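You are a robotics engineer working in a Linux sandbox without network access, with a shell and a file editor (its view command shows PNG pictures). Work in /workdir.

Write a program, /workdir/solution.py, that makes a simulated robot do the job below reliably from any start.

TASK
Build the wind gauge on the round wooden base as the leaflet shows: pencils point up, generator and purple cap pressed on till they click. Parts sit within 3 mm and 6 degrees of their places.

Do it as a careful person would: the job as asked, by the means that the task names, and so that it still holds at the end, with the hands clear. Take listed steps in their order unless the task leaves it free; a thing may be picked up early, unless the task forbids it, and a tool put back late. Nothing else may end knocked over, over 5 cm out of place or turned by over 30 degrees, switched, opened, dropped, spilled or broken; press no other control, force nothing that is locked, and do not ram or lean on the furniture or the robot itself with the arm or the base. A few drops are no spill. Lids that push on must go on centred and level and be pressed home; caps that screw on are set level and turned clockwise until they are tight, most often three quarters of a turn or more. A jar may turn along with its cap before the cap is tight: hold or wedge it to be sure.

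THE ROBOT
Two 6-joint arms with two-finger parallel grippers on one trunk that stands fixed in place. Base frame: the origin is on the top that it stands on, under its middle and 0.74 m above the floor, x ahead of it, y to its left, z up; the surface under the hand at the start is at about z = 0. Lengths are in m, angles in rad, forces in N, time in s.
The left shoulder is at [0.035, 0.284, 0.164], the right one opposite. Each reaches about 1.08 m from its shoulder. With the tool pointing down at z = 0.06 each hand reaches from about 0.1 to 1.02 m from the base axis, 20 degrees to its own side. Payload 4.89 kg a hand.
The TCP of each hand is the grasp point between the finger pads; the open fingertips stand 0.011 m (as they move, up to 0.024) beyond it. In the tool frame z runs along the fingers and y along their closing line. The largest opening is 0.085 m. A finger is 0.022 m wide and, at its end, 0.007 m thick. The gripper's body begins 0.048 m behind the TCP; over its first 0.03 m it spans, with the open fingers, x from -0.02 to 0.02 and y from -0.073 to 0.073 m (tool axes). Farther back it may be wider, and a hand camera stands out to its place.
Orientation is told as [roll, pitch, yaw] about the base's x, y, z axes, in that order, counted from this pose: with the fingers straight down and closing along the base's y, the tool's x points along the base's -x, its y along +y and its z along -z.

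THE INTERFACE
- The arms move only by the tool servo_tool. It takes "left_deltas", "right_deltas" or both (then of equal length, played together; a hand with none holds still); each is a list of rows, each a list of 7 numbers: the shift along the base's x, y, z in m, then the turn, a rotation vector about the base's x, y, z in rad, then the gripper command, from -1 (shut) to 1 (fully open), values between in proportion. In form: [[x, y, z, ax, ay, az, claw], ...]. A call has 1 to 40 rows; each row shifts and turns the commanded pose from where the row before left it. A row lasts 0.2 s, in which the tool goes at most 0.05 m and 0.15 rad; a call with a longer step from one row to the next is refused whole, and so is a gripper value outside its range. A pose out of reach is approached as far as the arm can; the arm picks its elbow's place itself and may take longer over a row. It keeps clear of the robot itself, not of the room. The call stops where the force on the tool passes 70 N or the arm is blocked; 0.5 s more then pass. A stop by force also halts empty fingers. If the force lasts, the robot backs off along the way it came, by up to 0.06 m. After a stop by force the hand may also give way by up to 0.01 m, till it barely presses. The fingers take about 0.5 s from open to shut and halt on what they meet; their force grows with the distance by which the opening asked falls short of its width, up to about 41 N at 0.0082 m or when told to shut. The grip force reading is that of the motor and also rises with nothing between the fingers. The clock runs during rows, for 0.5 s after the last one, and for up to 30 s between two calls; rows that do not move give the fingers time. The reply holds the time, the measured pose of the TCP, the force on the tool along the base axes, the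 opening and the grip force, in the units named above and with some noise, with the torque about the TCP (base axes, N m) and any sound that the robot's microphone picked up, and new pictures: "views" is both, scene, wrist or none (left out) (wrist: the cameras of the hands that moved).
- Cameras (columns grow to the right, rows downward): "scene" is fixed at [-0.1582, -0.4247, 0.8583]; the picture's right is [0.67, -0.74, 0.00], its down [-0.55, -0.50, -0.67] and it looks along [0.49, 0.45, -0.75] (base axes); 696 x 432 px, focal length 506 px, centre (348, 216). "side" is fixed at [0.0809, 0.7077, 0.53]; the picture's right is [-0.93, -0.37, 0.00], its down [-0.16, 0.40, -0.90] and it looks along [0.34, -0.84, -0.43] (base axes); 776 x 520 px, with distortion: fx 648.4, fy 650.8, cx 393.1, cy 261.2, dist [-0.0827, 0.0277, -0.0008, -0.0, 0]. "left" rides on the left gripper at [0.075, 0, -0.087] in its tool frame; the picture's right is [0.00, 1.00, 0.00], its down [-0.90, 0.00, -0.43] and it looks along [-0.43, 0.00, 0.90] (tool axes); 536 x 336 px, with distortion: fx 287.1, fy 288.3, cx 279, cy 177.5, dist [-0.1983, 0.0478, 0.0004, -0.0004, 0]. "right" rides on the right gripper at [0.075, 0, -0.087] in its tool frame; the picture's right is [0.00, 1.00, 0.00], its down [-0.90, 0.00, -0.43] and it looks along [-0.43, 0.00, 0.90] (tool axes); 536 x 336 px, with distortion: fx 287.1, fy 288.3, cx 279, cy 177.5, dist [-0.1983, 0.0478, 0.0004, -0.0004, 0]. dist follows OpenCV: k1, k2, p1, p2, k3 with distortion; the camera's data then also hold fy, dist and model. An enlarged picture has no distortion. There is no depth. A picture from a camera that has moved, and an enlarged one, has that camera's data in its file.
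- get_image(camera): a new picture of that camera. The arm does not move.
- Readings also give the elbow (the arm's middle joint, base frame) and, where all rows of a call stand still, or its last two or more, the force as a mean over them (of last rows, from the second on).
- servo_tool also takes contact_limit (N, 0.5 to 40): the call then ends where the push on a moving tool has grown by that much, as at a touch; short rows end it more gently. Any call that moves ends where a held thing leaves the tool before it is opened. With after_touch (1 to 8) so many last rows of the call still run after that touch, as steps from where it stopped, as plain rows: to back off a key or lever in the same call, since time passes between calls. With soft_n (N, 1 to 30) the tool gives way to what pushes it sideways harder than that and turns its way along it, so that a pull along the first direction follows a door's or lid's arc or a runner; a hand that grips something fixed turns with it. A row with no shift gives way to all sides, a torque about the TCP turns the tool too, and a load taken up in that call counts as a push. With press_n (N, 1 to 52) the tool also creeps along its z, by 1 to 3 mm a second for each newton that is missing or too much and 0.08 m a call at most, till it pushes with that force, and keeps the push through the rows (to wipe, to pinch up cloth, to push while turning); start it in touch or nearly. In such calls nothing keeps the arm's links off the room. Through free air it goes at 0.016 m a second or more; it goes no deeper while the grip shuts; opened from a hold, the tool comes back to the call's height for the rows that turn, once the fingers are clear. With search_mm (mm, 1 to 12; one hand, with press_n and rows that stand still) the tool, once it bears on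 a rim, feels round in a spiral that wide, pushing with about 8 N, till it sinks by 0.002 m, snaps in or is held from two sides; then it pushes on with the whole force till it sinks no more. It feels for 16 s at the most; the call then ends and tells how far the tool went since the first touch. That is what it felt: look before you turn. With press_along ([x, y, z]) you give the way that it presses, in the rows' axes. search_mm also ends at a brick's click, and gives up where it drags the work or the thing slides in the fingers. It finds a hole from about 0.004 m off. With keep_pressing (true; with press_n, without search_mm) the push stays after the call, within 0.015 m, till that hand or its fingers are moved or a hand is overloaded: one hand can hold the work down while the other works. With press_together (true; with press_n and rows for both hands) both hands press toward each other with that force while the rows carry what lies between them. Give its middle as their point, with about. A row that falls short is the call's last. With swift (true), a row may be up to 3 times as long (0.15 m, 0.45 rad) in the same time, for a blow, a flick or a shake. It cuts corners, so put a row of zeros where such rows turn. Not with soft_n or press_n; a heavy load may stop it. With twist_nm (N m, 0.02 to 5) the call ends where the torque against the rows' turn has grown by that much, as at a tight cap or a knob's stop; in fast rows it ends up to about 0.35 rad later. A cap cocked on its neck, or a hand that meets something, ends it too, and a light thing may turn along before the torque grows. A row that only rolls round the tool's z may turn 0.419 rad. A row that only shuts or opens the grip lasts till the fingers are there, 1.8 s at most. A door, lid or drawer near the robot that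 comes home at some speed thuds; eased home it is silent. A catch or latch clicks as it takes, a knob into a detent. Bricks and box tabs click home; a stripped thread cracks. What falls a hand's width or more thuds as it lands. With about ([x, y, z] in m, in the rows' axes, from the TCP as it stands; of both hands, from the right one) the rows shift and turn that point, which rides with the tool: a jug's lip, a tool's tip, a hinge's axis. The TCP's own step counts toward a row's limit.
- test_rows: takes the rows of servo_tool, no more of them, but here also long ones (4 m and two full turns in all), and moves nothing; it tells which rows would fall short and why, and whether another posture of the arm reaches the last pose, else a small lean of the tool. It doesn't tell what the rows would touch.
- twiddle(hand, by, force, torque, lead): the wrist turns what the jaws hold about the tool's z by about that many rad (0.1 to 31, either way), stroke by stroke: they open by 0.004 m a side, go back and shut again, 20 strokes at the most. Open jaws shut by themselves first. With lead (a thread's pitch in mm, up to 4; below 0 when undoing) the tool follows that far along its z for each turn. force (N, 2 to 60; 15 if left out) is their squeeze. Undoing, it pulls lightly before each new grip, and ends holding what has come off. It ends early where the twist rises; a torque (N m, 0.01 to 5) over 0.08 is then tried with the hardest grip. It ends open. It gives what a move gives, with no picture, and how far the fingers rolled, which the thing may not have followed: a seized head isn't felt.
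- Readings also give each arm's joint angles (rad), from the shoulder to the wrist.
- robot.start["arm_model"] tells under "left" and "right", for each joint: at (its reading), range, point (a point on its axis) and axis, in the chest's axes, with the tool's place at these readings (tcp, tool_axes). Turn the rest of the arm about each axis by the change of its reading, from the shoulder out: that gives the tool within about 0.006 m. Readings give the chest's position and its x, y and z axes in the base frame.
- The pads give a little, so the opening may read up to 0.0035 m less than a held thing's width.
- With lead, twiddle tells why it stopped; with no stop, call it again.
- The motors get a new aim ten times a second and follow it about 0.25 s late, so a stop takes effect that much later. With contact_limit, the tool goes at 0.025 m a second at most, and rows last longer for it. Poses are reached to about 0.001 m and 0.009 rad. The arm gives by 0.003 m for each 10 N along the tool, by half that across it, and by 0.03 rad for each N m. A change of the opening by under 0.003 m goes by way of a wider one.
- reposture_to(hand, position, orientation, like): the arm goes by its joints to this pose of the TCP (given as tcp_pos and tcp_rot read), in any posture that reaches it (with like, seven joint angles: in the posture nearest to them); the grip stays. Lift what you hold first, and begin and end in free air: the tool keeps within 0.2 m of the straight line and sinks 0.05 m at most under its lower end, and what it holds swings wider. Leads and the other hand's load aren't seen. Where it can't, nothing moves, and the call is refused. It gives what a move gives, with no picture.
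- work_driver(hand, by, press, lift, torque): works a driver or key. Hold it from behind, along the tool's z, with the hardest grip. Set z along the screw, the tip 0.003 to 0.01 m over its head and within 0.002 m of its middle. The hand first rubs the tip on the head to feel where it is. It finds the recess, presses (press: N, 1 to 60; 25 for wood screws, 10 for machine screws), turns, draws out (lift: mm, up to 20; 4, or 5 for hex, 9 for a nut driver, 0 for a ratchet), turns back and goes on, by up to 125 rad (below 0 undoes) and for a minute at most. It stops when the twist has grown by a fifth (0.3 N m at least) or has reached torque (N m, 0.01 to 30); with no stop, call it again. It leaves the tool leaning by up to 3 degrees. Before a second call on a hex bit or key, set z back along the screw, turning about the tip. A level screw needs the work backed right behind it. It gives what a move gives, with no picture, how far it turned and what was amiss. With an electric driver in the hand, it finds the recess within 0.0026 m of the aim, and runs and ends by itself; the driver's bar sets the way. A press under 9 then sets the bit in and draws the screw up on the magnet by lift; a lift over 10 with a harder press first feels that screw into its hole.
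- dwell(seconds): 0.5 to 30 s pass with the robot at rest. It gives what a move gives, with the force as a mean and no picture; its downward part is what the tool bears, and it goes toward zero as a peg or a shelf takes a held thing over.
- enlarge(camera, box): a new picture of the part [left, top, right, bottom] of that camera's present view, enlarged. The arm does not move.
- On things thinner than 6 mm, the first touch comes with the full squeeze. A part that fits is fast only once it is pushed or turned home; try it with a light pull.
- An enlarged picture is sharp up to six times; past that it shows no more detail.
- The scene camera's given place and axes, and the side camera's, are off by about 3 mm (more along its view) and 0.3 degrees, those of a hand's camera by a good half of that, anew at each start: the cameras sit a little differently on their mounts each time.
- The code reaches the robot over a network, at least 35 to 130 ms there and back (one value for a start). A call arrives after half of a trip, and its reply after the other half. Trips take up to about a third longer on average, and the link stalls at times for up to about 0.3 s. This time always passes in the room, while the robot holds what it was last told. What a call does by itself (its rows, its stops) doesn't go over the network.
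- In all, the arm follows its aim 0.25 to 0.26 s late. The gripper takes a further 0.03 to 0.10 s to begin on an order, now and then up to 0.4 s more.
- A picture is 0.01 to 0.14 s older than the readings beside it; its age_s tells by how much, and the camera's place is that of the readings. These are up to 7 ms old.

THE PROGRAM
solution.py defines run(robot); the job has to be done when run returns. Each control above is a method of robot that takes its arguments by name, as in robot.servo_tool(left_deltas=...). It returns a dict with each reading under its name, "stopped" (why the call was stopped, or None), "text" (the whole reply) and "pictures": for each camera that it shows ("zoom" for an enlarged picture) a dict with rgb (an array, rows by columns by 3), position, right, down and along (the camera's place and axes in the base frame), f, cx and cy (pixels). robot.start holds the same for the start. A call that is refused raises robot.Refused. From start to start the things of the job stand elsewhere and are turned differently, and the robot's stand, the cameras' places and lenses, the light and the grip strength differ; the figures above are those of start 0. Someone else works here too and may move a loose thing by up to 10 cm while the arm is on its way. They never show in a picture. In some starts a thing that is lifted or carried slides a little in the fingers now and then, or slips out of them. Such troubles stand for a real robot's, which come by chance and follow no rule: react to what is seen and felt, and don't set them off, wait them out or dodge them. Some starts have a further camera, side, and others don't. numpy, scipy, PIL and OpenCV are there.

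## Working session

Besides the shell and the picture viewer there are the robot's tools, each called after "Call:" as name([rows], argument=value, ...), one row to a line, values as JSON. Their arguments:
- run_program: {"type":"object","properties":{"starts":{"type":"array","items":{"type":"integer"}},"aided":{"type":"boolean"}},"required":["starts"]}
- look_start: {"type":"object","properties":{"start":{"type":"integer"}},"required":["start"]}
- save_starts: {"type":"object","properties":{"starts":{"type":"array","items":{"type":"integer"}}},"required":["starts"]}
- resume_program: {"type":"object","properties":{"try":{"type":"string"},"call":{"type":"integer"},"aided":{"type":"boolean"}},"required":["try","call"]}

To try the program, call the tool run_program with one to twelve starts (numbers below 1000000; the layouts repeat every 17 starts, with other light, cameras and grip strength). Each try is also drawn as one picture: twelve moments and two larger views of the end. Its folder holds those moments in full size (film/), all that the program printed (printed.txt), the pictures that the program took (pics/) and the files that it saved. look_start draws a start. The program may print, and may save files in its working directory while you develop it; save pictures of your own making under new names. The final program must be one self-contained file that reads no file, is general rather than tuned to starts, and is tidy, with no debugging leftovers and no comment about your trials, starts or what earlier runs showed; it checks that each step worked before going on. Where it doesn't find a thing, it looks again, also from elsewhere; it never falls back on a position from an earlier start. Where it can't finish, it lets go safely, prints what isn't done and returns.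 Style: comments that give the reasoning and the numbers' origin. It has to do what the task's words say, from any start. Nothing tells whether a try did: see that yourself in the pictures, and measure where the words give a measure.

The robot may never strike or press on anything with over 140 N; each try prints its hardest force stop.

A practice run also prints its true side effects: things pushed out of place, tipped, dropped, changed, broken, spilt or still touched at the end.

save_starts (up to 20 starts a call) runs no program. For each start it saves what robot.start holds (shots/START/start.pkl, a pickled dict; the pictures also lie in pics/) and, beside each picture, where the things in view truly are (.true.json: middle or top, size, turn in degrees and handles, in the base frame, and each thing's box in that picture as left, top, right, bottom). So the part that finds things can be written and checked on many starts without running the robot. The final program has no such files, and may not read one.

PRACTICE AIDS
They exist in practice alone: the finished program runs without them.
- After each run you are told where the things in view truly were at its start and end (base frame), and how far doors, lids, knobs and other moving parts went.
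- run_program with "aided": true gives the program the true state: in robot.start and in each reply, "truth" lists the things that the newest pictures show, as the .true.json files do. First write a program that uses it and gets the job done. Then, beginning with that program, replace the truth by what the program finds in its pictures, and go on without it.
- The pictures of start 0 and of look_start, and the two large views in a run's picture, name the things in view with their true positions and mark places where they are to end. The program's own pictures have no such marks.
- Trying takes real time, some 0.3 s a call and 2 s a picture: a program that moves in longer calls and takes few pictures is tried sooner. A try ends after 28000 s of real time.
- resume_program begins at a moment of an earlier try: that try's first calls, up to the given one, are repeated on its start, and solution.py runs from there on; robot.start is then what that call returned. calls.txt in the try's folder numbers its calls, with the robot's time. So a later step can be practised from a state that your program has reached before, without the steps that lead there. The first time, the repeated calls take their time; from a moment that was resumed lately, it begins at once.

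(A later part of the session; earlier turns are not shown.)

```bash
cd /workdir; cat src/40_arms.py src/45_vision.py src/48_room.py
```

```text
# --------------------------------------------------------------------------------------------
# The robot's geometry

TOOL_DOWN = np.diag([-1.0, 1, -1])  # the tool's axes at roll = pitch = yaw = 0
FULL_OPENING = 0.085


def tip_reach(opening):
    """How far the fingertips stand beyond the TCP.

    The fingers swing on links 57.5 mm long; that gives the 11 to 24 mm of the robot's notes.
    """
    return np.sqrt(0.0575 ** 2 - (opening / 2 - 0.0057) ** 2) - 0.033


def gripper_boxes(opening):
    """The hand as boxes (middles, half sizes) in the tool frame, for y >= 0; the pad comes first.

    The sizes are from the robot's notes and from pictures that one hand took of the other.
    """
    y, z = opening / 2 / MM, tip_reach(opening) / MM
    limits = MM * np.array([
        (-11, 11, y, y + 7, z - 38, z),                    # pad
        (-8, 8, y + 6, y + 14, z - 38, z - 6),             # its backing
        (-15, 15, y, y + 20, z - 48, z - 33),              # knuckle
        (-20, 20, y + 1, y + 34, z - 58, z - 41),          # links
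        (-20, 20, y + 1, max(55, y + 34), -50, z - 58),
        (-20, 20, -1, max(68, y + 31), -100, -48),         # palm and cranks
        (-38, 38, -1, 38, -150, -100),                     # body
        (-55, -30, -1, 17, -119, -80),                     # connector
        (63, 101, -1, 16, -115, -80),                      # camera
        (38, 70, -1, 5, -126, -100)])                      # its stalk
    return (limits[:, ::2] + limits[:, 1::2]) / 2, (limits[:, 1::2] - limits[:, ::2]) / 2


def gripper_distance(points, opening):
    """The distance of points in the tool frame to the hand."""
    middles, halves = gripper_boxes(opening)
    folded = np.array(points)
    folded[..., 1] = np.abs(folded[..., 1])
    return box_distance(folded[..., None, :] - middles, halves).min(-1)


@lru_cache(None)
def gripper_points(opening):
    """Points along the edges of the hand's boxes, in the tool frame."""
    grid = np.array(list(itertools.product(np.linspace(-1, 1, 9), repeat=3)))
    wires = grid[np.sum(np.abs(grid) == 1, 1) >= 2]
    points = np.concatenate([middle + half * wires for middle, half in zip(*gripper_boxes(opening))])
    return np.r_[points, points * (1, -1, 1)]


class Arm:
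    """Kinematics of one arm, and a chain of balls that wraps it.

    The lengths are those of robot.start["arm_model"]. The left arm is the mirror image of the
    right one, so all is worked out for a right arm and mirrored. The joint that never moves
    is left out.
    """
    UPPER, FORE, SIDE, WRIST, TOOL = 0.425, 0.392, 0.134, 0.1, 0.242
    # Within the joints' ranges; the fifth keeps 22 degrees from where the wrist's axes line up.
    LIMITS = np.array([(-2.8, 2.8), (-1.5, 1.8), (0.3, 2.8), (-1.0, 4.6), (0.38, 2.76), (-3.0, 3.0)])
    HAND_BALLS = np.array([(0, 0, -0.242, 0.044), (0, 0, -0.27, 0.042), (0, 0, -0.205, 0.042),
                           (0, 0, -0.165, 0.042), (0, 0, -0.122, 0.044), (-0.04, 0, -0.1, 0.028),
                           (0.083, 0, -0.098, 0.025), (0, 0.04, -0.07, 0.035),
                           (0, -0.04, -0.07, 0.035), (0, 0.025, -0.03, 0.03),
                           (0, -0.025, -0.03, 0.03), (0, 0.018, 0.006, 0.022),
                           (0, -0.018, 0.006, 0.022)])
    LINK_BALLS, SHOULDER_BALLS = 31, 3
    COLUMN = slice(0, 4)          # the balls of the base, which stay put
    INNER = slice(0, 14)          # base, shoulder and upper arm
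    FOREARM = slice(18, 25)
    OUTER = slice(26, None)       # wrist and hand
    HAND = slice(-9, None)
    LINKS = slice(0, -9)

    def __init__(self, start, hand):
        self.base = np.add(start["arm_model"][hand]["point"][0], start["chest position"])
        self.mirror = np.array([1, -1 if hand == "left" else 1, 1])

    def joints(self, poses):
        """The joint angles for tool poses, elbow up; NaN where there are none within limits."""
        poses = np.reshape(poses, (-1, 4, 4))
        axes = poses[:, :3, :3] * self.mirror * self.mirror[:, None]
        wrist = (poses[:, :3, 3] - self.base) * self.mirror - self.TOOL * axes[:, :, 2]
        with np.errstate(invalid="ignore"):
            radius = np.hypot(wrist[:, 0], wrist[:, 1])
            pan = np.arctan2(wrist[:, 1], wrist[:, 0]) - np.arcsin(self.SIDE / radius)
            rest = Rotation.from_rotvec(np.nan_to_num(-pan)[:, None] * Z).as_matrix() @ axes @ TOOL_DOWN
            pitch = np.arctan2(rest[:, 0, 2], rest[:, 2, 2])
            ahead = np.sqrt(radius ** 2 - self.SIDE ** 2) - self.WRIST * np.cos(pitch)
            up = wrist[:, 2] + self.WRIST * np.sin(pitch)
            elbow = np.arccos((ahead ** 2 + up ** 2 - self.UPPER ** 2 - self.FORE ** 2)
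                              / (2 * self.UPPER * self.FORE))
            lift = np.arctan2(ahead, up) - np.arctan2(self.FORE * np.sin(elbow),
                                                      self.UPPER + self.FORE * np.cos(elbow))
            joints = np.c_[pan, lift, elbow, lift + elbow - pitch,
                           np.arccos(np.clip(-rest[:, 1, 2], -1, 1)),
                           -np.arctan2(rest[:, 1, 0], rest[:, 1, 1])]
        joints[~np.all((joints > self.LIMITS[:, 0]) & (joints < self.LIMITS[:, 1]), 1)] = np.nan
        return joints

    def skeleton(self, joints):
        """Tool poses; and elbow, first wrist joint, the link after it and the arm plane's normal."""
        pan, lift, elbow, bend, tilt, roll = np.reshape(joints, (-1, 6)).T
        pitch = lift + elbow - bend
        ahead = np.c_[np.cos(pan), np.sin(pan), 0 * pan]
        side = np.cross(Z, ahead) * self.mirror

        def link(angle):
            return (np.sin(angle)[:, None] * ahead + np.cos(angle)[:, None] * Z) * self.mirror

        middle = self.base + self.UPPER * link(lift)
        wrist = middle + self.FORE * link(lift + elbow)
        onward = link(pitch + np.pi / 2)
        axes = (Rotation.from_rotvec(pan[:, None] * Z)
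                * Rotation.from_euler("YXZ", np.c_[pitch, np.pi / 2 - tilt, -roll])).as_matrix()
        poses = np.tile(np.eye(4), (len(pan), 1, 1))
        poses[:, :3, :3] = axes @ TOOL_DOWN * self.mirror * self.mirror[:, None]
        poses[:, :3, 3] = wrist + self.SIDE * side + self.WRIST * onward + self.TOOL * poses[:, :3, 2]
        return poses, middle, wrist, onward, side

    def tool(self, joints):
        return self.skeleton(joints)[0]

    def balls(self, joints):
        """Centres [posture, ball, 3] and radii of the balls round the arm."""
        poses, elbow, wrist, onward, side = self.skeleton(joints)
        base = self.base + 0 * side
        chain = [(base - 0.13 * Z, 0.078)] + [(base + z * Z, 0.068) for z in (-0.07, -0.02, 0.025)]
        chain += [(base + s * side, 0.066) for s in (0.06, 0.11, 0.155)]
        chain += [(base + 0.138 * side + s * (elbow - base), 0.06 if s < 0.2 else 0.054)
                  for s in np.arange(1, 8) / 8]
        chain += [(elbow + s * side, 0.066) for s in (0.155, 0.1, 0.05, 0.007)]
        chain += [(elbow + 0.007 * side + s * (wrist - elbow), 0.047) for s in np.arange(1, 8) / 8]
        chain += [(wrist + s * side, 0.045) for s in (-0.015, 0.03, 0.08, 0.134)]
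        chain += [(wrist + self.SIDE * side + s * onward, 0.044) for s in (-0.022, 0.05)]
        hand = np.einsum("nij,kj->nki", poses[:, :3, :3], self.HAND_BALLS[:, :3]) + poses[:, None, :3, 3]
        centres, radii = zip(*chain)
        return np.concatenate([np.stack(centres, 1), hand], 1), np.r_[radii, self.HAND_BALLS[:, 3]]

    def own_clearance(self, centres, radii):
        """How far wrist and hand keep from the rest of their own arm."""
        pairs = (self.OUTER, self.INNER), (self.HAND, self.FOREARM)
        return np.min([ball_gap((centres[:, a], radii[a]), (centres[:, b], radii[b]))
                       for a, b in pairs], 0)


def ball_gap(one, other):
    """The least gap between two sets of balls, for each posture."""
    apart = length(one[0][:, :, None] - other[0][:, None])
    return (apart - one[1][:, None] - other[1]).min((1, 2))


# --------------------------------------------------------------------------------------------
# Measuring in pictures

def camera_frame(picture):
    axes = Rotation.from_matrix(np.c_[picture["right"], picture["down"], picture["along"]])
    return frame(axes.as_matrix(), picture["position"])


def sample(image, pixels):
    """The image's values at an array [rows, columns, 2] of pixel positions."""
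    return cv2.remap(image, np.float32(pixels), None, cv2.INTER_LINEAR, borderMode=cv2.BORDER_REPLICATE)


def relative_slopes(rgb):
    """The colours' gradients along x and y, relative to the brightness there."""
    scale = 8 * (cv2.GaussianBlur(rgb.max(2), (0, 0), 6) + 40)[..., None]
    return [cv2.Sobel(rgb, -1, dx, 1 - dx) / scale for dx in (1, 0)]


def clearness(rise):
    """How sure an edge with that relative gradient is, from 0 to 1."""
    excess = np.maximum(rise - 0.004, 0)  # 0.004 is the grain's share
    return excess / (excess + 0.015)


def in_sight(points, eye, hands, blockers):
    """Which of the points neither a hand (its pose and opening) nor a blocker hides from the eye."""
    shown = np.ones(len(points), bool)
    for tool, opening in hands:
        middles, halves = gripper_boxes(opening)
        count = 6 if length(eye - tool[:3, 3]) < 0.125 else 10  # a camera doesn't see itself
        middles = np.r_[middles[:count], middles[:count] * (1, -1, 1)]
        halves = np.tile(halves[:count], (2, 1)) + 0.3 * MM
        local = carry(inverse(tool), points)[:, None]
        ways = carry(inverse(tool), eye) - local + 1e-12
        ends = np.stack([middles - halves - local, middles + halves - local]) / ways
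        enter, leave = ends.min(0).max(-1), ends.max(0).min(-1)
        shown &= ~np.any((enter < leave) & (leave > 0) & (enter < 1), 1)
    for thing in blockers:
        if shown.any():
            back = inverse(thing.pose)
            shown[shown] = ~thing.shape.hides(carry(back, points[shown]), carry(back, eye))
    return shown


class View:
    """An enlarged picture (which has no distortion), with its camera and where the hands were."""

    def __init__(self, picture, hand, mount, mount_error, hands):
        self.rgb = np.float32(picture["rgb"])
        self.hand, self.hands = hand, hands
        # The picture's axes have more digits than the tool's. But its place is off by an amount
        # that doesn't turn with the hand, so the place is taken from the TCP's.
        self.told = camera_frame(picture)
        self.told[:3, 3] = hands[HANDS.index(hand)][0][:3, 3] - self.told[:3, :3] @ inverse(mount)[:3, 3]
        self.camera = self.told @ mount_error
        # The given centre counts from the picture's corner, array indices from a pixel's middle.
        self.focal, self.centre = picture["f"], np.array([picture["cx"], picture["cy"]]) - 0.5

    @property
    def eye(self):
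        return self.camera[:3, 3]

    @cached_property
    def slopes(self):
        return relative_slopes(cv2.GaussianBlur(self.rgb, (0, 0), 1.0))

    def project(self, points):
        local = carry(inverse(self.camera), points)
        return self.centre + self.focal * local[..., :2] / local[..., 2:], local[..., 2]

    def rays(self, pixels):
        flat = (np.asarray(pixels) - self.centre) / self.focal
        return unit(np.concatenate([flat, np.ones_like(flat[..., :1])], -1) @ self.camera[:3, :3].T)

    def on_level(self, pixels, height):
        """The points at that height which the pixels show."""
        rays = self.rays(pixels)
        return self.eye + rays * ((height - self.eye[2]) / rays[..., 2:])

    def shows(self, points, blockers=()):
        """Which of the points are in the picture, and hidden neither by a hand nor by a blocker."""
        pixels, depths = self.project(points)
        shown = (depths > 0) & np.all((pixels > 3) & (pixels < np.subtract(self.rgb.shape[1::-1], 4)), 1)
        shown[shown] = in_sight(points[shown], self.eye, self.hands, blockers)
        return shown

    def edges_of(self, shape, pose, blockers=()):
        """The points and tangents, in the shape's frame, of the edges that this picture shows."""
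        points, normals, tangents = shape.edges(carry(inverse(pose), self.eye))
        shown = self.shows(carry(pose, points + 0.1 * MM * normals), blockers)
        return points[shown], tangents[shown]

    def match(self, points, tangents, reach):
        """Seek each model edge within reach in the picture, across its direction.

        Returns how far off it is found (in metres at its distance), how clear it is there
        (0 to 1), and the direction in space in which that offset counts.
        """
        pixels, depths = self.project(points)
        along = unit(self.project(points + 0.1 * MM * tangents)[0] - pixels)
        across = along[:, ::-1] * (1, -1)
        span = max(reach * self.focal / np.median(depths), 2.0)
        steps = np.linspace(-span, span, 2 * int(np.ceil(span)) + 3)
        dx, dy = (sample(slope, pixels[:, None] + steps[:, None] * across[:, None]) for slope in self.slopes)
        rise, skew = (length(dx * way[:, :1, None] + dy * way[:, 1:, None]) for way in (across, along))
        before, here, after = rise[:, :-2], rise[:, 1:-1], rise[:, 2:]
        offsets = steps[1:-1] + (steps[1] - steps[0]) * np.clip(
            (before - after) / np.minimum(2 * (before - 2 * here + after), -1e-9), -0.5, 0.5)
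        clear = clearness(here - 1.5 * skew[:, 1:-1]) * ((here > before) & (here >= after))
        best = np.arange(len(points)), np.argmax(clear * np.exp(-2 * (offsets / span) ** 2), 1)
        flat = (pixels - self.centre) / self.focal
        ways = np.c_[across, -np.sum(across * flat, 1)] @ self.camera[:3, :3].T
        return offsets[best] * depths / self.focal, clear[best], ways


class Cutout:
    """The surroundings of a spot in a picture, turned to face the spot and scaled to cells."""
    BINS = 12  # of an edge's direction

    def __init__(self, view, spot, radius, cell):
        self.spot, self.cell, self.count = spot, cell, int(radius / cell) + 2
        self.distance = length(spot - view.eye)
        self.axes = (swing(view.camera[:3, 2], spot - view.eye) @ view.camera)[:3, :3]
        self.eye = view.eye
        cells = np.moveaxis(np.mgrid[-self.count:self.count + 1, -self.count:self.count + 1][::-1], 0, -1)
        grid = spot + cell * cells @ self.axes[:, :2].T
        coarseness = cell * view.focal / self.distance
        smooth = cv2.GaussianBlur(view.rgb, (0, 0), max(0.7, 0.55 * coarseness))
        self.rgb = sample(smooth, view.project(grid)[0])
        coarse = view.shows(grid[::3, ::3].reshape(-1, 3)).reshape(grid[::3, ::3].shape[:2])
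        self.shown = np.kron(coarse, np.ones((3, 3), bool))[:len(grid), :len(grid)]
        self.maps = self.edge_maps(cells + self.count) * self.shown

    def edge_maps(self, pixels):
        """For each direction, how clearly an edge that runs across it passes near each cell."""
        dx, dy = relative_slopes(self.rgb)
        xx, xy, yy = (np.sum(a * b, 2) for a, b in ((dx, dx), (dx, dy), (dy, dy)))
        rise, angle = np.sqrt(np.hypot(xx - yy, 2 * xy)), np.arctan2(2 * xy, xx - yy) / 2
        across = np.stack([np.cos(angle), np.sin(angle)], -1)
        crest = (rise >= sample(rise, pixels + across)) & (rise > sample(rise, pixels - across))
        clear = clearness(rise) * crest
        apart = np.abs((angle / np.pi * self.BINS - np.arange(self.BINS)[:, None, None] + self.BINS / 2)
                       % self.BINS - self.BINS / 2)
        lines = np.float32(clear * np.clip(2 - apart, 0, 1))
        return np.array([np.minimum(2.2 * cv2.GaussianBlur(each, (0, 0), 0.9), 1) for each in lines])

    def template(self, points, tangents):
        """The rows of cells (map, down, right), counted from the middle, that edges fall on."""
        local, along = (points - self.eye) @ self.axes, tangents @ self.axes
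        flat = local[..., :2] / local[..., 2:]
        along = along[..., :2] - flat * along[..., 2:]
        bins = np.round(np.arctan2(along[..., 0], -along[..., 1]) / np.pi * self.BINS) % self.BINS
        return np.concatenate([bins[..., None], np.round(flat[..., ::-1] * self.distance / self.cell)], -1).astype(int)

    def scores(self, cells, reach, maps=None):
        """The mean of the maps over a template's cells, for all shifts within reach."""
        steps = int(reach / self.cell)
        maps = np.pad(self.maps if maps is None else maps, ((0, 0), (steps, steps), (steps, steps)))
        windows = np.lib.stride_tricks.sliding_window_view(maps, (2 * steps + 1,) * 2, (1, 2))
        down, right = np.clip(cells[:, 1:] + self.count, 0, 2 * self.count).T
        return windows[cells[:, 0], down, right].mean(0)

    def best_shift(self, scores):
        """The shift in space that belongs to the highest of the scores."""
        cells = np.array(np.unravel_index(np.argmax(scores), scores.shape)) - len(scores) // 2
        return self.axes[:, :2] @ cells[::-1] * self.cell


def nudge(shape, pose, views, reach, firmness, blockers=()):
    """The pose, shifted to where the shape's edges as a whole match the pictures best."""
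    left, right = firmness[:3, :3].copy(), np.zeros(3)
    for view in views:
        points, tangents = view.edges_of(shape, pose, blockers)
        if len(points) > 10:
            points, spot = carry(pose, points), carry(pose, shape.middle)
            cut = Cutout(view, spot, length(shape.half) + reach, max(reach / 14, 0.35 * MM))
            scores = cut.scores(cut.template(points, tangents @ pose[:3, :3].T), reach)
            weight = len(points) * scores.max() ** 2 / MM ** 2 / 100
            left += weight * cut.axes[:, :2] @ cut.axes[:, :2].T
            right += weight * cut.best_shift(scores)
    return moved(pose, np.linalg.solve(left, right))


def stiffness(shifts, turns, axes=np.eye(3)):
    """How firmly a pose is known, from the spreads of its shifts and turns along the given axes."""
    both = np.kron(np.eye(2), axes)
    return both @ np.diag(1 / np.r_[np.ones(3) * shifts, np.ones(3) * turns] ** 2) @ both.T


LOOSE = stiffness(0.02, 0.5)
EDGE_SPREAD = 0.4 * MM  # taken as one edge point's error; neighbours err together, hence so large


def edge_equations(view, pose, points, tangents, reach):
    """Weighted linear equations for the step that brings the edges onto the picture's."""
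    points = carry(pose, points)
    offsets, clear, ways = view.match(points, tangents @ pose[:3, :3].T, reach)
    weights = np.sqrt(clear / (1 + (3 * offsets / reach) ** 2)) / EDGE_SPREAD
    return points, ways * weights[:, None], offsets * weights


def fit(shape, pose, views, reach=3 * MM, firmness=LOOSE, blockers=()):
    """The pose near the given one at which the shape's edges lie on the pictures' edges."""
    prior = pose
    if reach > 1.5 * MM:
        pose = nudge(shape, pose, views, reach, firmness, blockers)
    for stage, width in enumerate(np.geomspace(np.clip(reach / 2, 0.6 * MM, 2 * MM), 0.6 * MM, 10)):
        if stage % 4 == 0:
            seen = [(view, *view.edges_of(shape, pose, blockers)) for view in views]
        left, right = firmness.copy(), firmness @ difference(pose, prior)
        for view, points, tangents in seen:
            if len(points):
                points, ways, offsets = edge_equations(view, pose, points, tangents, width)
                rows = np.c_[ways, np.cross(points - pose[:3, 3], ways)]
                left, right = left + rows.T @ rows, right + rows.T @ offsets
        # The damping holds what the edges don't tell, such as a round part's turn about its axis.
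        pose = moved(pose, np.linalg.solve(left + stiffness(0.002, 0.05), right))
    return pose


def support(shape, pose, views, blockers=()):
    """For each picture, how well each edge point that should show in it is borne out (0 to 1)."""
    found = []
    for view in views:
        points, tangents = view.edges_of(shape, pose, blockers)
        if len(points) == 0:
            found.append(np.zeros(0))
            continue
        points = carry(pose, points)
        offsets, clear, _ = view.match(points, tangents @ pose[:3, :3].T, 0.8 * MM)
        slack = 0.25 * MM + 0.7 * view.project(points)[1] / view.focal
        found.append(np.minimum(2 * clear, 1) * np.exp(-0.5 * (offsets / slack) ** 2))
    return found


def calibrate(shape, pose, views, blockers=()):
    """Fit a shape's pose together with the errors of the cameras' mounts.

    A mount's error turns with its hand while the shape stays, so pictures from many sides
    tell them apart. Corrects the views; returns the pose and the errors.
    """
    errors = {hand: np.eye(4) for hand in HANDS}
    # The robot's notes put a hand camera's error at a few millimetres and tenths of a degree.
    firmness = np.diag(np.r_[np.diag(LOOSE), np.tile(np.diag(stiffness(0.003, 0.3 * DEG)), 2)])
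    alone = []
    for view in views:  # each picture first gets a pose of its own, to match its edges from
        view.camera = view.told
        alone.append(fit(shape, pose, [view], 6 * MM, stiffness(0.004, 0.5 * DEG), blockers))
    for stage, reach in enumerate(np.geomspace(1.5 * MM, 0.5 * MM, 8)):
        left = firmness.copy()
        right = firmness @ np.concatenate([np.zeros(6)] + [difference(errors[h], np.eye(4)) for h in HANDS])
        for view, own in zip(views, alone):
            start = own if stage < 2 else pose
            local, tangents = view.edges_of(shape, start, blockers)
            if len(local):
                points, ways, offsets = edge_equations(view, start, local, tangents, reach)
                offsets = offsets + np.sum(ways * (points - carry(pose, local)), 1)
                rows = np.zeros((len(points), 18))
                rows[:, :6] = np.c_[ways, np.cross(points - pose[:3, 3], ways)]
                first = 6 + 6 * HANDS.index(view.hand)
                axes = view.told[:3, :3]
                rows[:, first:first + 6] = -np.c_[ways @ axes, np.cross(points - view.eye, ways) @ axes]
                left, right = left + rows.T @ rows, right + rows.T @ offsets
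        step = np.linalg.solve(left, right).reshape(3, 6)
        pose = moved(pose, step[0])
        errors = {hand: moved(errors[hand], change) for hand, change in zip(HANDS, step[1:])}
        for view in views:
            view.camera = view.told @ errors[view.hand]
    return pose, errors


# --------------------------------------------------------------------------------------------
# The room

MAT_TOP = 0.012


def block(x0, x1, y0, y1, z0, z1):
    """A box along the axes, as the pose of its middle and its half sizes."""
    return (shift((x0 + x1) / 2, (y0 + y1) / 2, (z0 + z1) / 2),
            np.array([x1 - x0, y1 - y0, z1 - z0]) / 2)


# The robot's camera mast, in the base frame; measured in the fixed cameras' pictures.
MAST = [block(-0.08, 0.08, -0.045, 0.045, 0, 0.12), block(-0.22, -0.08, -0.08, 0.08, 0.74, 0.92),
        (shift(-0.08, 0, 0.44) @ turn(Y, -13 * DEG), np.array([0.025, 0.025, 0.36]))]

# The mat and the furniture, from the foot of the tower; measured likewise.
MAT = block(-0.14, 0.15, -0.333, 0.327, 0, MAT_TOP)
FURNITURE = [block(0.055, 0.5, -1, 1, 0.645, 0.9),          # shelf with its lamp
             block(0.055, 0.5, -0.76, -0.55, 0.44, 0.7),    # its brackets
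             block(0.055, 0.5, 0.67, 0.74, 0.44, 0.7),
             block(0.405, 0.6, -1, 1, -1, 1),               # back wall
             block(-1, 1, -1, -0.745, -1, 1),               # side wall
             block(-0.145, 0.205, -0.74, -0.465, 0, 0.09),  # bin
             block(-0.155, 0.07, 0.347, 0.74, 0, 0.03),     # tray
             block(-0.13, 0.05, 0.42, 0.72, 0, 0.06),       # the cloths in it
             block(0.17, 0.4, 0.45, 0.74, 0, 0.08),         # goggles
             block(0.2, 0.4, -0.74, -0.55, 0, 0.025)]       # calculator


class Boxes:
    """Obstacles as boxes."""

    def __init__(self, boxes):
        self.unplace = np.array([inverse(pose) for pose, _ in boxes])
        self.halves = np.array([half for _, half in boxes])

    def distance(self, points):
        points = np.asarray(points)
        local = (points.reshape(-1, 3) @ self.unplace[:, :3, :3].reshape(-1, 3).T
                 ).reshape(*points.shape[:-1], -1, 3) + self.unplace[:, :3, 3]
        return box_distance(local, self.halves).min(-1)


class World:
    """What is known of the bench."""

    def __init__(self):
        self.things = []
        self.foot = None     # of the tower, on the bench
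        self.leaflet = None  # as a box

    def near(self, spot, radius, without=()):
        return [thing for thing in self.things
                if thing not in without and length(thing.middle - spot) < radius + thing.radius]

    def furniture(self):
        return MAST + [self.leaflet] + [(shift(*self.foot) @ pose, half) for pose, half in FURNITURE]

    def heights(self, spots):
        """The height of the bench, or of the mat or the low furniture on it, under the spots."""
        above = np.c_[np.reshape(spots, (-1, 3))[:, :2], np.full(np.size(spots) // 3, 0.4)]
        heights = np.zeros(len(above))
        for pose, half in self.furniture() + [(shift(*self.foot) @ MAT[0], MAT[1])]:
            ends = (np.stack([-half, half])[:, None] - carry(inverse(pose), above)) / (1e-12 - pose[2, :3])
            enter, leave = ends.min(0).max(1), ends.max(0).min(1)
            heights = np.where((enter < leave) & (leave > 0), np.maximum(heights, 0.4 - enter), heights)
        return heights

    def meeting_spots(self):
        """Places where a part may change hands: low over the mat, so that a slip does no harm."""
        spots = self.foot + np.array([(x, y, 0.13) for x in (-0.06, 0.0, 0.06)
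                                      for y in (-0.26, -0.2, -0.14, 0.14, 0.2, 0.26)])
        return spots[np.argsort(np.abs(spots[:, 1]))[:12]]

    def points_near(self, spot, without=()):
        """Points on all that a hand at the spot might touch; they lie closest under the fingers."""
        ground = np.concatenate([
            np.mgrid[-reach:reach:step, -reach:reach:step, :1].reshape(3, -1).T
            for reach, step in ((0.05, 1.5 * MM), (0.2, 6 * MM))]) + spot
        ground[:, 2] = self.heights(ground)
        points = np.concatenate([ground] + [thing.points() for thing in self.near(spot, 0.2, without)])
        # Hands come from above, so the highest points matter most: keep one for each cell.
        points = points[np.argsort(-points[:, 2])]
        cells = np.round(points / (1.5 * MM, 1.5 * MM, 4 * MM)).astype(int) @ (1 << 40, 1 << 20, 1)
        return points[np.unique(cells, return_index=True)[1]]
```

```bash
cd /workdir; cat src/50_rig.py src/55_grips.py
```

```text
# --------------------------------------------------------------------------------------------
# Moving the arms

def other(hand):
    return HANDS[hand == "left"]


def line(start, end, step=0.01):
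    """Poses along the straight way from start to end, without the start."""
    way = difference(start, end)
    count = int(np.ceil(max(length(way[:3]) / step, length(way[3:]) / (4 * step), 1e-6)))
    return [moved(start, way * i / count) for i in range(1, count + 1)]


class Rig:
    """Both arms with their readings, their paths through the room and their cameras."""
    MARGIN = 0.02  # kept on the way, since the arms lag and cut corners
    LEAST = 0.004  # kept where they stop
    IDLE_OPENING = 0.044  # the widest that the balls round a hand take in

    def __init__(self, robot, world):
        self.robot, self.world, self.reading = robot, world, robot.start
        self.arms = {hand: Arm(robot.start, hand) for hand in HANDS}
        self.claws = dict.fromkeys(HANDS, 2 * self.IDLE_OPENING / FULL_OPENING - 1)
        self.loads = dict.fromkeys(HANDS)  # (thing, its pose in the tool frame)
        self.mounts = {hand: inverse(self.pose(hand)) @ camera_frame(robot.start["pictures"][hand])
                       for hand in HANDS}
        self.mount_errors = {hand: np.eye(4) for hand in HANDS}
        self.random = np.random.default_rng(0)

    # Readings

    def pose(self, hand):
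        axes = Rotation.from_euler("xyz", self.reading[hand + "_tcp_rot"]).as_matrix()
        return frame(axes @ TOOL_DOWN, self.reading[hand + "_tcp_pos"])

    def posture(self, hand):
        return np.delete(self.reading[hand + "_joint angles"], 2)

    def opening(self, hand):
        return self.reading[hand + "_opening"]

    def hands(self):
        return [(self.pose(hand), self.opening(hand)) for hand in HANDS]

    def note(self, reading):
        """Keep a reading; what the hands hold goes along with them."""
        self.reading = reading
        for hand, load in self.loads.items():
            if load:
                load[0].pose = self.pose(hand) @ load[1]
        return reading

    def rest(self, seconds=0.5):
        return self.note(self.robot.dwell(seconds=seconds))

    def force(self, hand):
        """The mean force on the tool at rest."""
        return np.array(self.rest()[hand + "_mean force"])

    # Plain moves

    def play(self, hand, poses, pause=0, **options):
        """Take a hand through the poses, a row for each. Tells why it stopped early, if it did."""
        poses = [self.pose(hand), *poses]
        steps = [difference(*pair) for pair in zip(poses, poses[1:])] + [np.zeros(6)] * pause
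        rows = [[*map(float, step), self.claws[hand]] for step in steps]
        for first in range(0, len(rows), 40):
            self.note(self.robot.servo_tool(**{hand + "_deltas": rows[first:first + 40]}, **options))
            if self.reading["stopped"]:
                return self.reading["stopped"]
        return None

    def glide(self, hand, pose, step=0.01, wait=0, **options):
        """A straight move, by so much a row, after some rows at rest.

        With soft_n the arm lands within 0.3 mm, against 1 mm without; at 30 N it never gives way.
        """
        now = self.pose(hand)
        return self.play(hand, [now] * wait + line(now, pose, step), pause=1, soft_n=30, **options)

    def feel_to(self, hand, pose, step=0.004, wait=0):
        """A slow straight move that ends at a touch. Tells whether it got there."""
        return not self.glide(hand, pose, step, wait, contact_limit=5)

    def trim(self, hand, pose, point, tolerance):
        """Correct a hand's pose until the point that rides with it is within tolerance, sideways."""
        for _ in range(6):
            miss = carry(self.pose(hand) @ inverse(pose), point) - point
            if length(miss * (1, 1, 0.3)) < tolerance and length(difference(self.pose(hand), pose)[3:]) < 0.6 * DEG:
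                break
            self.glide(hand, pose)

    def press(self, hand, way, force):
        """Push along a way with a force until the hand sinks no more. Returns the sounds heard."""
        sounds = ""
        for _ in range(8):
            before = self.pose(hand)[:3, 3]
            self.play(hand, [], pause=6, press_n=force, press_along=list(map(float, way)))
            sounds += str(self.reading.get("sound", ""))
            if self.reading["stopped"] or (self.pose(hand)[:3, 3] - before) @ way < 0.3 * MM:
                break
        return sounds

    def withdraw(self, hand, way, least=0.02):
        """Move straight along a way, at least so far, until the arm is in the clear."""
        poses = [moved(self.pose(hand), way * (least + more)) for more in np.arange(8) * 0.015]
        gaps = self.clearance(hand, self.arms[hand].joints(poses), self.obstacles(), self.posture(other(hand)))
        return self.glide(hand, poses[np.argmax(np.minimum(gaps, 3 * self.LEAST))])

    def order_fingers(self, hand, opening):
        """Set the opening that the next rows ask for."""
        self.claws[hand] = float(np.clip(2 * opening / FULL_OPENING - 1, -1, 1))

    def set_fingers(self, hand, opening):
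        self.order_fingers(hand, opening)
        self.play(hand, [], pause=3)

    # Clearance

    def balls(self, hand, postures):
        """The balls round an arm and round what it holds."""
        centres, radii = self.arms[hand].balls(postures)
        if not self.loads[hand]:
            return centres, radii
        thing, held = self.loads[hand]
        middles = self.arms[hand].tool(postures) @ np.r_[carry(held, thing.shape.middle), 1]
        return (np.concatenate([centres, middles[:, None, :3]], 1),
                np.r_[radii, length(thing.shape.half)])

    def obstacles(self, without=()):
        held = [load[0] for load in self.loads.values() if load]
        things = [thing for thing in self.world.things if thing not in held and thing not in without]
        return Boxes(self.world.furniture() + [thing.box() for thing in things])

    def clearance(self, hand, postures, obstacles, beside=None, at_work=False):
        """For each posture, the least gap to the room, the arm itself and the other arm.

        Unless the other arm's posture is given, only its base counts. A hand at work is checked
        against the room more finely elsewhere.
        """
        postures = np.reshape(postures, (-1, 6))
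        gaps = np.full(len(postures), -1.0)
        valid = ~np.isnan(postures[:, 0])
        if valid.any():
            centres, radii = self.balls(hand, postures[valid])
            bare = len(Arm.HAND_BALLS) + Arm.LINK_BALLS
            own = self.arms[hand].own_clearance(centres[:, :bare], radii[:bare])
            # The shoulder has no choice but to swing a few millimetres over the bench's things.
            far, reach = centres[:, Arm.COLUMN.stop:], radii[Arm.COLUMN.stop:]
            room = np.minimum(obstacles.distance(far), far[..., 2] - MAT_TOP) - reach
            room[:, :Arm.SHOULDER_BALLS] += self.MARGIN
            if at_work:
                room = room[:, :bare + Arm.HAND.start - Arm.COLUMN.stop]
            near, sizes = self.balls(other(hand), self.posture(other(hand)) if beside is None else beside)
            part = Arm.COLUMN if beside is None else slice(None)
            gaps[valid] = np.min([own, room.min(1),
                                  ball_gap((centres, radii), (near[:, part], sizes[part]))], 0)
        return gaps

    def standoffs(self, hand, ways, obstacles):
        """For each way, given as poses back from a hold: the first that is in the clear, and a cost."""
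        postures = self.arms[hand].joints(ways).reshape(*ways.shape[:2], 6)
        costs, found = self.strain(postures[:, 0]), np.full(len(ways), -1)
        least = self.clearance(hand, postures[:, 0], obstacles, at_work=True)
        for index in range(1, ways.shape[1]):
            smooth = np.abs(postures[:, index] - postures[:, 0]).max(1) < 1
            open_ = np.flatnonzero((found < 0) & (least > self.LEAST) & smooth)
            found[open_[self.clearance(hand, postures[open_, index], obstacles) > 2 * self.LEAST]] = index - 1
        return found, np.where(found >= 0, costs + 0.1 * found + 0.008 / np.maximum(least, 1e-6), np.inf)

    @staticmethod
    def strain(postures):
        """A cost that grows as the joints near their limits."""
        spare = np.minimum(postures - Arm.LIMITS[:, 0], Arm.LIMITS[:, 1] - postures)
        return np.nan_to_num(np.sum(0.02 / (spare + 0.01), -1), nan=np.inf)

    def sight_gap(self, hand, postures, sights, part=slice(None)):
        """For each posture, how far an arm keeps from the lines of sight (eye, spot)."""
        if not len(sights):
            return np.ones(len(postures))
        points = np.concatenate([np.linspace(eye, spot, 10)[2:] for eye, spot in sights])
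        centres, radii = self.arms[hand].balls(postures)
        return ball_gap((centres[:, part], radii[part]), (points[None], np.zeros(len(points))))

    # Paths

    def sweep(self, hand, start, end):
        """Postures on the straight way between two, and how far the hand has gone at each."""
        postures = np.linspace(start, end, int(np.abs(end - start).max() / 0.04) + 2)
        centres = self.arms[hand].balls(postures)[0]
        return postures, np.r_[0, np.cumsum(length(np.diff(centres, axis=0)).max(1))]

    def route(self, hand, start, goal, beside):
        """A clear path as a list of postures: straight, or by way of one or two others."""
        arm, obstacles = self.arms[hand], self.obstacles()
        ends = self.clearance(hand, [start, goal], obstacles, beside)
        stops = [start, goal]
        for rise, pose in itertools.product((0.04, 0.08, 0.14, 0.2), arm.tool([start, goal])):
            stops += [arm.joints(shift(z=rise) @ pose)[0], arm.joints(pose @ shift(z=-rise))[0]]
        stops += list(np.clip(np.linspace(start, goal, 60)
                              + self.random.normal(0, (0.35, 0.25, 0.25, 0.3, 0.25, 0.3), (60, 6)),
                              *Arm.LIMITS.T))
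        stops = np.array(stops)
        roomy = self.clearance(hand, stops[2:], obstacles, beside) > self.MARGIN
        stops = stops[np.r_[True, True, roomy]]

        @lru_cache(None)
        def clear(i, j):
            postures, gone = self.sweep(hand, stops[i], stops[j])
            needed = np.full(len(gone), self.MARGIN)
            if i == 0:  # a tight start or end may be left or neared by degrees
                needed = np.minimum(needed, ends[0] - 0.002 + 0.1 * gone)
            if j == 1:
                needed = np.minimum(needed, ends[1] - 0.002 + 0.1 * (gone[-1] - gone))
            return np.all(self.clearance(hand, postures, obstacles, beside) >= needed)

        ways = range(2, len(stops))
        paths = [(0, 1)] + [(0, i, 1) for i in ways] + [(0, *ij, 1) for ij in itertools.permutations(ways, 2)]
        apart = length((stops[:, None] - stops) * (1, 1, 1, 0.5, 0.5, 0.25)) + 0.05
        for path in sorted(paths, key=lambda path: sum(apart[path[:-1], path[1:]])):
            if clear.cache_info().misses > 250:
                break
            if clear(*path[:2]) and clear(*path[-2:]) and (len(path) < 4 or clear(*path[1:3])):
                return stops[list(path)]
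        return None

    def follow(self, hand, path):
        """Drive along a path of postures, at up to 0.03 m and 0.12 rad a row."""
        arm, poses = self.arms[hand], []
        for start, end in zip(path, path[1:]):
            fine = arm.tool(np.linspace(start, end, 41))
            steps = np.array([difference(*pair) for pair in zip(fine, fine[1:])])
            rows = np.r_[0, np.cumsum(np.max([length(steps[:, :3]) / 0.03, length(steps[:, 3:]) / 0.12,
                                              np.full(40, np.abs(end - start).max() / 40 / 0.13)], 0))]
            # Easing into each corner keeps the lagging arm on the path.
            marks = np.r_[np.linspace(0, max(rows[-1] - 0.4, 0), int(rows[-1]) + 2)[1:], rows[-1]]
            shares = np.interp(marks, rows, np.linspace(0, 1, 41))
            poses += list(arm.tool(start + shares[:, None] * (end - start)))
        stopped = self.play(hand, poses, pause=2)
        miss = difference(self.pose(hand), poses[-1])
        if stopped or length(miss[:3]) > 0.012 or length(miss[3:]) > 0.06:
            raise Setback(f"the {hand} arm fell short of its goal: {stopped}")

    def retreats(self, hand):
        """Postures with the hand well above the bench and pointing down, nearest first."""
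        now = self.posture(hand)
        bends = (-0.6, 2.25), (-0.55, 1.85), (-0.15, 1.85), (-0.75, 1.6)
        postures = np.array([(pan, lift, elbow, lift + elbow, np.pi / 2, now[5])
                             for pan in np.arange(-150, 76, 15) * DEG for lift, elbow in bends])
        postures = postures[self.clearance(hand, postures, self.obstacles()) > self.MARGIN]
        return postures[np.argsort(length((postures - now) * (1, 1, 1, 0.3, 0.3, 0)))]

    def aside(self, hand, busy, sights=()):
        """A posture that leaves room for the other arm's postures and its lines of sight, or None."""
        postures = np.r_[[self.posture(hand)], self.retreats(hand)]
        centres, radii = self.balls(other(hand), busy)
        gaps = ball_gap(self.balls(hand, postures),
                        (centres.reshape(1, -1, 3), np.tile(radii, len(centres))))
        in_sight = self.sight_gap(hand, postures, sights) < 0.005
        for fit in (gaps > 1.5 * self.MARGIN) & ~in_sight, gaps > 1.5 * self.MARGIN, gaps > self.LEAST:
            if fit.any():
                return postures[np.argmax(fit)]
        return None

    def travel(self, goals, still=None):
        """Take both arms to their goal postures, one after the other. Tells whether there is a way."""
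        orders = [[(hand, goals[hand]) for hand in order] for order in (list(goals), list(goals)[::-1])]
        for (first, goal), then in list(orders):  # or one steps back while the other passes
            step_back = self.aside(first, self.sweep(then[0], self.posture(then[0]), then[1])[0][::4])
            if step_back is not None and first != still:
                orders.append([(first, step_back), then, (first, goal)])
        for order in orders:
            now, paths = {hand: self.posture(hand) for hand in HANDS}, []
            for hand, goal in order:
                if np.abs(goal - now[hand]).max() > 0.004:
                    paths.append((hand, self.route(hand, now[hand], goal, now[other(hand)])))
                    if paths[-1][1] is None:
                        break
                    now[hand] = goal
            else:
                for hand, path in paths:
                    self.follow(hand, path)
                return True
        return False

    def go(self, hand, pose, later=(), sights=()):
        """Take a hand to a pose, with the other arm out of the way of that and of the later poses."""
        postures = self.arms[hand].joints([pose, *later])
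        aside = None if np.isnan(postures).any() else self.aside(other(hand), postures, sights)
        if aside is None or not self.travel({other(hand): aside, hand: postures[0]}):
            raise Setback(f"there is no clear way for the {hand} hand")

    # Cameras

    def aim(self, hand, spot, way, distance, roll):
        """The tool pose whose camera sees the spot from that way, above the open fingers' tips."""
        sight = self.mounts[hand][:3, :3] @ unit([0, -0.22, 1])
        axes = swing(-Z, -way) @ turn(Z, roll) @ swing(TOOL_DOWN @ sight, -Z) @ frame(TOOL_DOWN)
        return shift(*(spot + distance * way)) @ axes @ shift(*-self.mounts[hand][:3, 3])

    def snap(self, hand, points):
        """An enlarged picture that takes in the points, as far as the camera sees them."""
        lens = self.robot.start["pictures"][hand]
        local = carry(inverse(self.pose(hand) @ self.mounts[hand]), points)
        flat = local[:, :2] / np.maximum(local[:, 2:], 0.01)
        squares = np.minimum(np.sum(flat ** 2, 1, keepdims=True), 2)
        k1, k2 = lens.get("dist", (0, 0))[:2]
        pixels = (lens["cx"], lens["cy"]) + lens["f"] * flat * (1 + k1 * squares + k2 * squares ** 2)
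        size = np.array(lens["rgb"].shape[1::-1])
        low, high = np.clip([pixels.min(0), pixels.max(0)], 0, size)
        half = np.maximum((high - low) / 2, size / 12)  # six times is the sharpest
        middle = np.clip((low + high) / 2, half, size - half)
        box = [int(v) for v in np.round(np.r_[middle - half, middle + half])]
        picture = self.robot.enlarge(camera=hand, box=box)["pictures"]["zoom"]
        return View(picture, hand, self.mounts[hand], self.mount_errors[hand], self.hands())


# --------------------------------------------------------------------------------------------
# Planning grips

TIP_GAP = 1.2 * MM  # left ahead of the fingertips; the arms stop within half of that
# How wide the fingers open on each side, what they keep from other things sideways, and its cost.
ALLOWANCES = ((4 * MM, 3 * MM, 0.0), (2 * MM, 1.2 * MM, 1.5))
STANDOFFS = np.array([0.04, 0.06, 0.09, 0.13])


@lru_cache(None)
def swept_boxes(shut, open_):
    """The lower and upper corners of boxes that hold the hand at two openings and between."""
    middles, halves = np.moveaxis([gripper_boxes(shut), gripper_boxes(open_)], 1, 0)
    return (middles - halves).min(0), (middles + halves).max(0)


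def room_ahead(points, shut, open_, margin):
    """How far along its z a tool can come before it meets one of the points, given in its axes."""
    low, high = swept_boxes(shut, open_)
    x, y = points[:, 0], np.abs(points[:, 1])
    near = (x > low[:, 0].min() - margin) & (x < high[:, 0].max() + margin) & (y < high[:, 1].max() + margin)
    x, y, z = x[near], y[near], points[near, 2]
    return min(z.min(initial=1.0, where=(x > x0 - margin) & (x < x1 + margin) & (y > y0 - margin) & (y < y1 + margin)) - z1
               for (x0, y0, _), (x1, y1, z1) in zip(low, high)) - TIP_GAP


class Grip:
    """A line along which a hand comes at a pinch. Its depth is the TCP's place on that line."""

    def __init__(self, kind, pinch, axes, offset):
        self.kind, self.pinch, self.width = kind, pinch, pinch.width
        self.axes, self.line = axes, axes @ shift(offset)
        spots = carry(inverse(self.line) @ pinch.pose, pinch.spots)
        self.spots = spots[np.abs(spots[:, 0]) < 10.5 * MM, ::2] - (0, tip_reach(self.width))
        # At least 8 mm of the pad lies on the part, to allow for a slide; over 25 gains nothing.
        first, last = self.spots[:, 1].min(initial=1), self.spots[:, 1].max(initial=-1)
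        self.ideal = np.clip(last + 0.5 * MM, first + 8 * MM, first + 25 * MM)
        self.least_cost = self.cost(self.ideal)

    def cost(self, depth):
        """Grows as the pads' hold gets shorter, shallower or less central."""
        held = self.spots[self.spots[:, 1] < depth]
        if len(held) < 2:
            return np.inf
        extent, bite = length(np.ptp(held, axis=0)), depth - held[:, 1].min()
        if extent < 3 * MM or bite < 1.8 * MM:
            return np.inf
        return (self.pinch.cost + (6 * MM / extent) ** 2 + (2.5 * MM / bite) ** 2
                + (held[:, 0].mean() / (10 * MM)) ** 2)

    @cached_property
    def deepest(self):
        """The best depth that the part itself leaves room for."""
        points = carry(inverse(self.line), self.kind.shape.points)
        return min(self.ideal, room_ahead(points, self.width + 3 * MM, self.width + 8 * MM, 1 * MM))


@lru_cache(None)
def grips_of(kind):
    """The grips on a part, in steps of 15 degrees round each pinch and of 4 mm across it."""
    grips = []
    for pinch, tilt, side in itertools.product(kind.pinches, np.arange(-165, 181, 15) * DEG, (0, np.pi)):
        mirrored = kind.sides % 2 == 0 and abs(pinch.pose[2, 1]) < 0.5 and not pinch.pose[:2, 3].any()
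        if tilt >= 0 or not mirrored:  # else half a turn of the part gives the same grip
            axes = pinch.pose @ turn(Y, tilt) @ turn(Z, side)
            grips += [Grip(kind, pinch, axes, offset) for offset in np.arange(-8, 9) * 4 * MM]
    return [grip for grip in grips if grip.least_cost < 6]


@dataclass
class Hold:
    """A hand on a part at a site: the part's pose, turned to suit the grip, and the way in."""
    hand: str
    grip: Grip
    part: np.ndarray
    depth: float
    gap: float
    standoff: float
    cost: float

    @property
    def in_part(self):
        return self.grip.line @ shift(z=self.depth)

    @property
    def tool(self):
        return self.part @ self.in_part

    @property
    def opening(self):
        return self.grip.width + 2 * self.gap


class Site:
    """A part's pose among its surroundings; tells how a hand can get at it there."""

    def __init__(self, rig, part, pose, lean_cost):
        self.rig, self.lean_cost = rig, lean_cost
        if part.kind.sides == ROUND and abs(pose[2, 2]) < 0.99:  # one pinch of a lying part is level
            pose = pose @ turn(Z, heading(pose[2, :2]))
        self.poses = pose @ part.kind.symmetries
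        self.points = rig.world.points_near(carry(pose, part.shape.middle), [part])
        self.obstacles = rig.obstacles([part])
        self.known = {}

    def leans(self, grip):
        """For each of the part's like poses, what the tool's lean from the vertical costs."""
        angles = np.arccos(np.clip(-self.poses[:, 2, :3] @ grip.axes[:3, 2], -1, 1))
        return np.where(angles < 92 * DEG, self.lean_cost * (angles / (45 * DEG)) ** 2, np.inf)

    def reaches(self, hand, grip):
        """The like poses at which the arm can take the grip, as (cost, pose, standoff), best first."""
        key = hand, id(grip.axes)
            leans = self.leans(grip)
            poses, leans = self.poses[np.isfinite(leans)], leans[np.isfinite(leans)]
            tools = poses @ grip.line @ shift(z=grip.ideal)
            ways = np.array([[tool @ shift(z=-back) for back in (0, *STANDOFFS)] for tool in tools])
            found = zip(leans, poses, *self.rig.standoffs(hand, ways, self.obstacles))
            self.known[key] = sorted(((lean + cost, pose, STANDOFFS[index]) for lean, pose, index, cost in found
                                      if np.isfinite(cost)), key=lambda reach: reach[0])

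    def holds(self, hand, grip):
        """The holds with that grip, each as deep as the surroundings allow."""
        key = hand, grip
            self.known[key], best = [], np.inf
            for cost, pose, standoff in self.reaches(hand, grip):
                if cost + grip.cost(grip.deepest) >= best:
                    break
                points = carry(inverse(pose @ grip.line), self.points)
                for gap, margin, extra in ALLOWANCES:
                    depth = min(grip.deepest, room_ahead(points, grip.width, grip.width + 2 * gap, margin))
                    if cost + extra + grip.cost(depth) < best:
                        best = cost + extra + grip.cost(depth)
                        self.known[key].append(Hold(hand, grip, pose, depth, gap, standoff, cost + extra))


def best_holds(kind, sites, hand, count, limit=np.inf):
    """The cheapest ways for a hand to have a part in one grip at all the sites.

    Each is its cost and a hold for each site.
    """
    found, bounds = [], []
    for grip in grips_of(kind):
        bounds.append((grip.least_cost + sum(site.leans(grip).min() for site in sites), grip))
    for bound, grip in sorted(bounds, key=lambda entry: entry[0]):
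        if bound >= (found[count - 1][0] if len(found) >= count else limit):
            break
        if all(site.reaches(hand, grip) for site in sites) and np.isfinite(grip.cost(grip.deepest)):
            choices = []
            for holds in itertools.product(*(site.holds(hand, grip) for site in sites)):
                depth = min(hold.depth for hold in holds)
                choices.append((grip.cost(depth) + sum(hold.cost for hold in holds),
                                [replace(hold, depth=depth) for hold in holds]))
            found += [choice for choice in sorted(choices, key=lambda choice: choice[0])[:1] if choice[0] < limit]
            found.sort(key=lambda choice: choice[0])
    return found[:count]


def passes(coming, staying):
    """Whether one hand can come to its hold on a part, or leave it, while the other has its own."""
    points = carry(inverse(coming.in_part) @ staying.in_part, gripper_points(staying.grip.width))
    return room_ahead(points, coming.grip.width, coming.opening, 4 * MM) > 3 * MM


def meeting(rig, part, giver, taker):
    """Where in the air two holds can be had at once, as (cost, giver, taker), or None."""
    towards = giver.in_part[:3, 2] + taker.in_part[:3, 2] + 0.01 * Z
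    hanging = swing(towards, -Z) @ shift(*-(giver.in_part[:3, 3] + taker.in_part[:3, 3]) / 2)
    poses = np.array([shift(*spot) @ turn(Z, yaw) @ hanging
                      for spot in rig.world.meeting_spots() for yaw in np.arange(18) * 20 * DEG])
    obstacles, costs, reaches = rig.obstacles([part]), np.zeros(len(poses)), []
    for hold in giver, taker:
        ways = poses[:, None] @ hold.in_part @ np.array([shift(z=-back) for back in (0, 0.1)])
        postures = rig.arms[hold.hand].joints(ways).reshape(len(poses), 2, 6)
        costs += rig.strain(postures[:, 0]) + 0 * postures[:, 1, 0]
        reaches.append(postures)
    for index in np.argsort(costs)[:np.isfinite(costs).sum()][:12]:
        gives, takes = (postures[index] for postures in reaches)
        gaps = [rig.clearance(giver.hand, gives, obstacles, takes[1]),
                rig.clearance(taker.hand, takes[0], obstacles, gives[1])]
        if np.concatenate(gaps).min() > 2 * rig.LEAST:
            return costs[index], *(replace(hold, part=poses[index], standoff=0.1) for hold in (giver, taker))
    return None


def plan_grips(rig, part, seat):
    """The holds that take a part to its seat: two of one hand, or two of each hand in turn."""
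    here, there = Site(rig, part, part.pose, 0.5), Site(rig, part, seat, 2.0)
    plans = [plan for hand in HANDS for plan in best_holds(part.kind, [here, there], hand, 1, 12)]
    handover_cost = 4.0
    limit = min([cost for cost, _ in plans], default=np.inf) - handover_cost
    pairs = []
    for hand in HANDS if limit > 0 else ():
        takes = best_holds(part.kind, [there], other(hand), 40, limit)
        gives = best_holds(part.kind, [here], hand, 120, limit) if takes else []
        pairs += [(first + second, give, take) for first, (give,) in gives for second, (take,) in takes]
    tries = 0
    for cost, give, take in sorted(pairs, key=lambda pair: pair[0]):
        if tries > 60 or cost + handover_cost > min([cost for cost, _ in plans], default=np.inf):
            break
        if passes(take, give) and passes(give, take):
            tries += 1
            found = meeting(rig, part, give, take)
            if found:
                plans.append((cost + handover_cost + found[0], [give, *found[1:], take]))
    return min(plans, key=lambda plan: plan[0], default=(np.inf, None))
```

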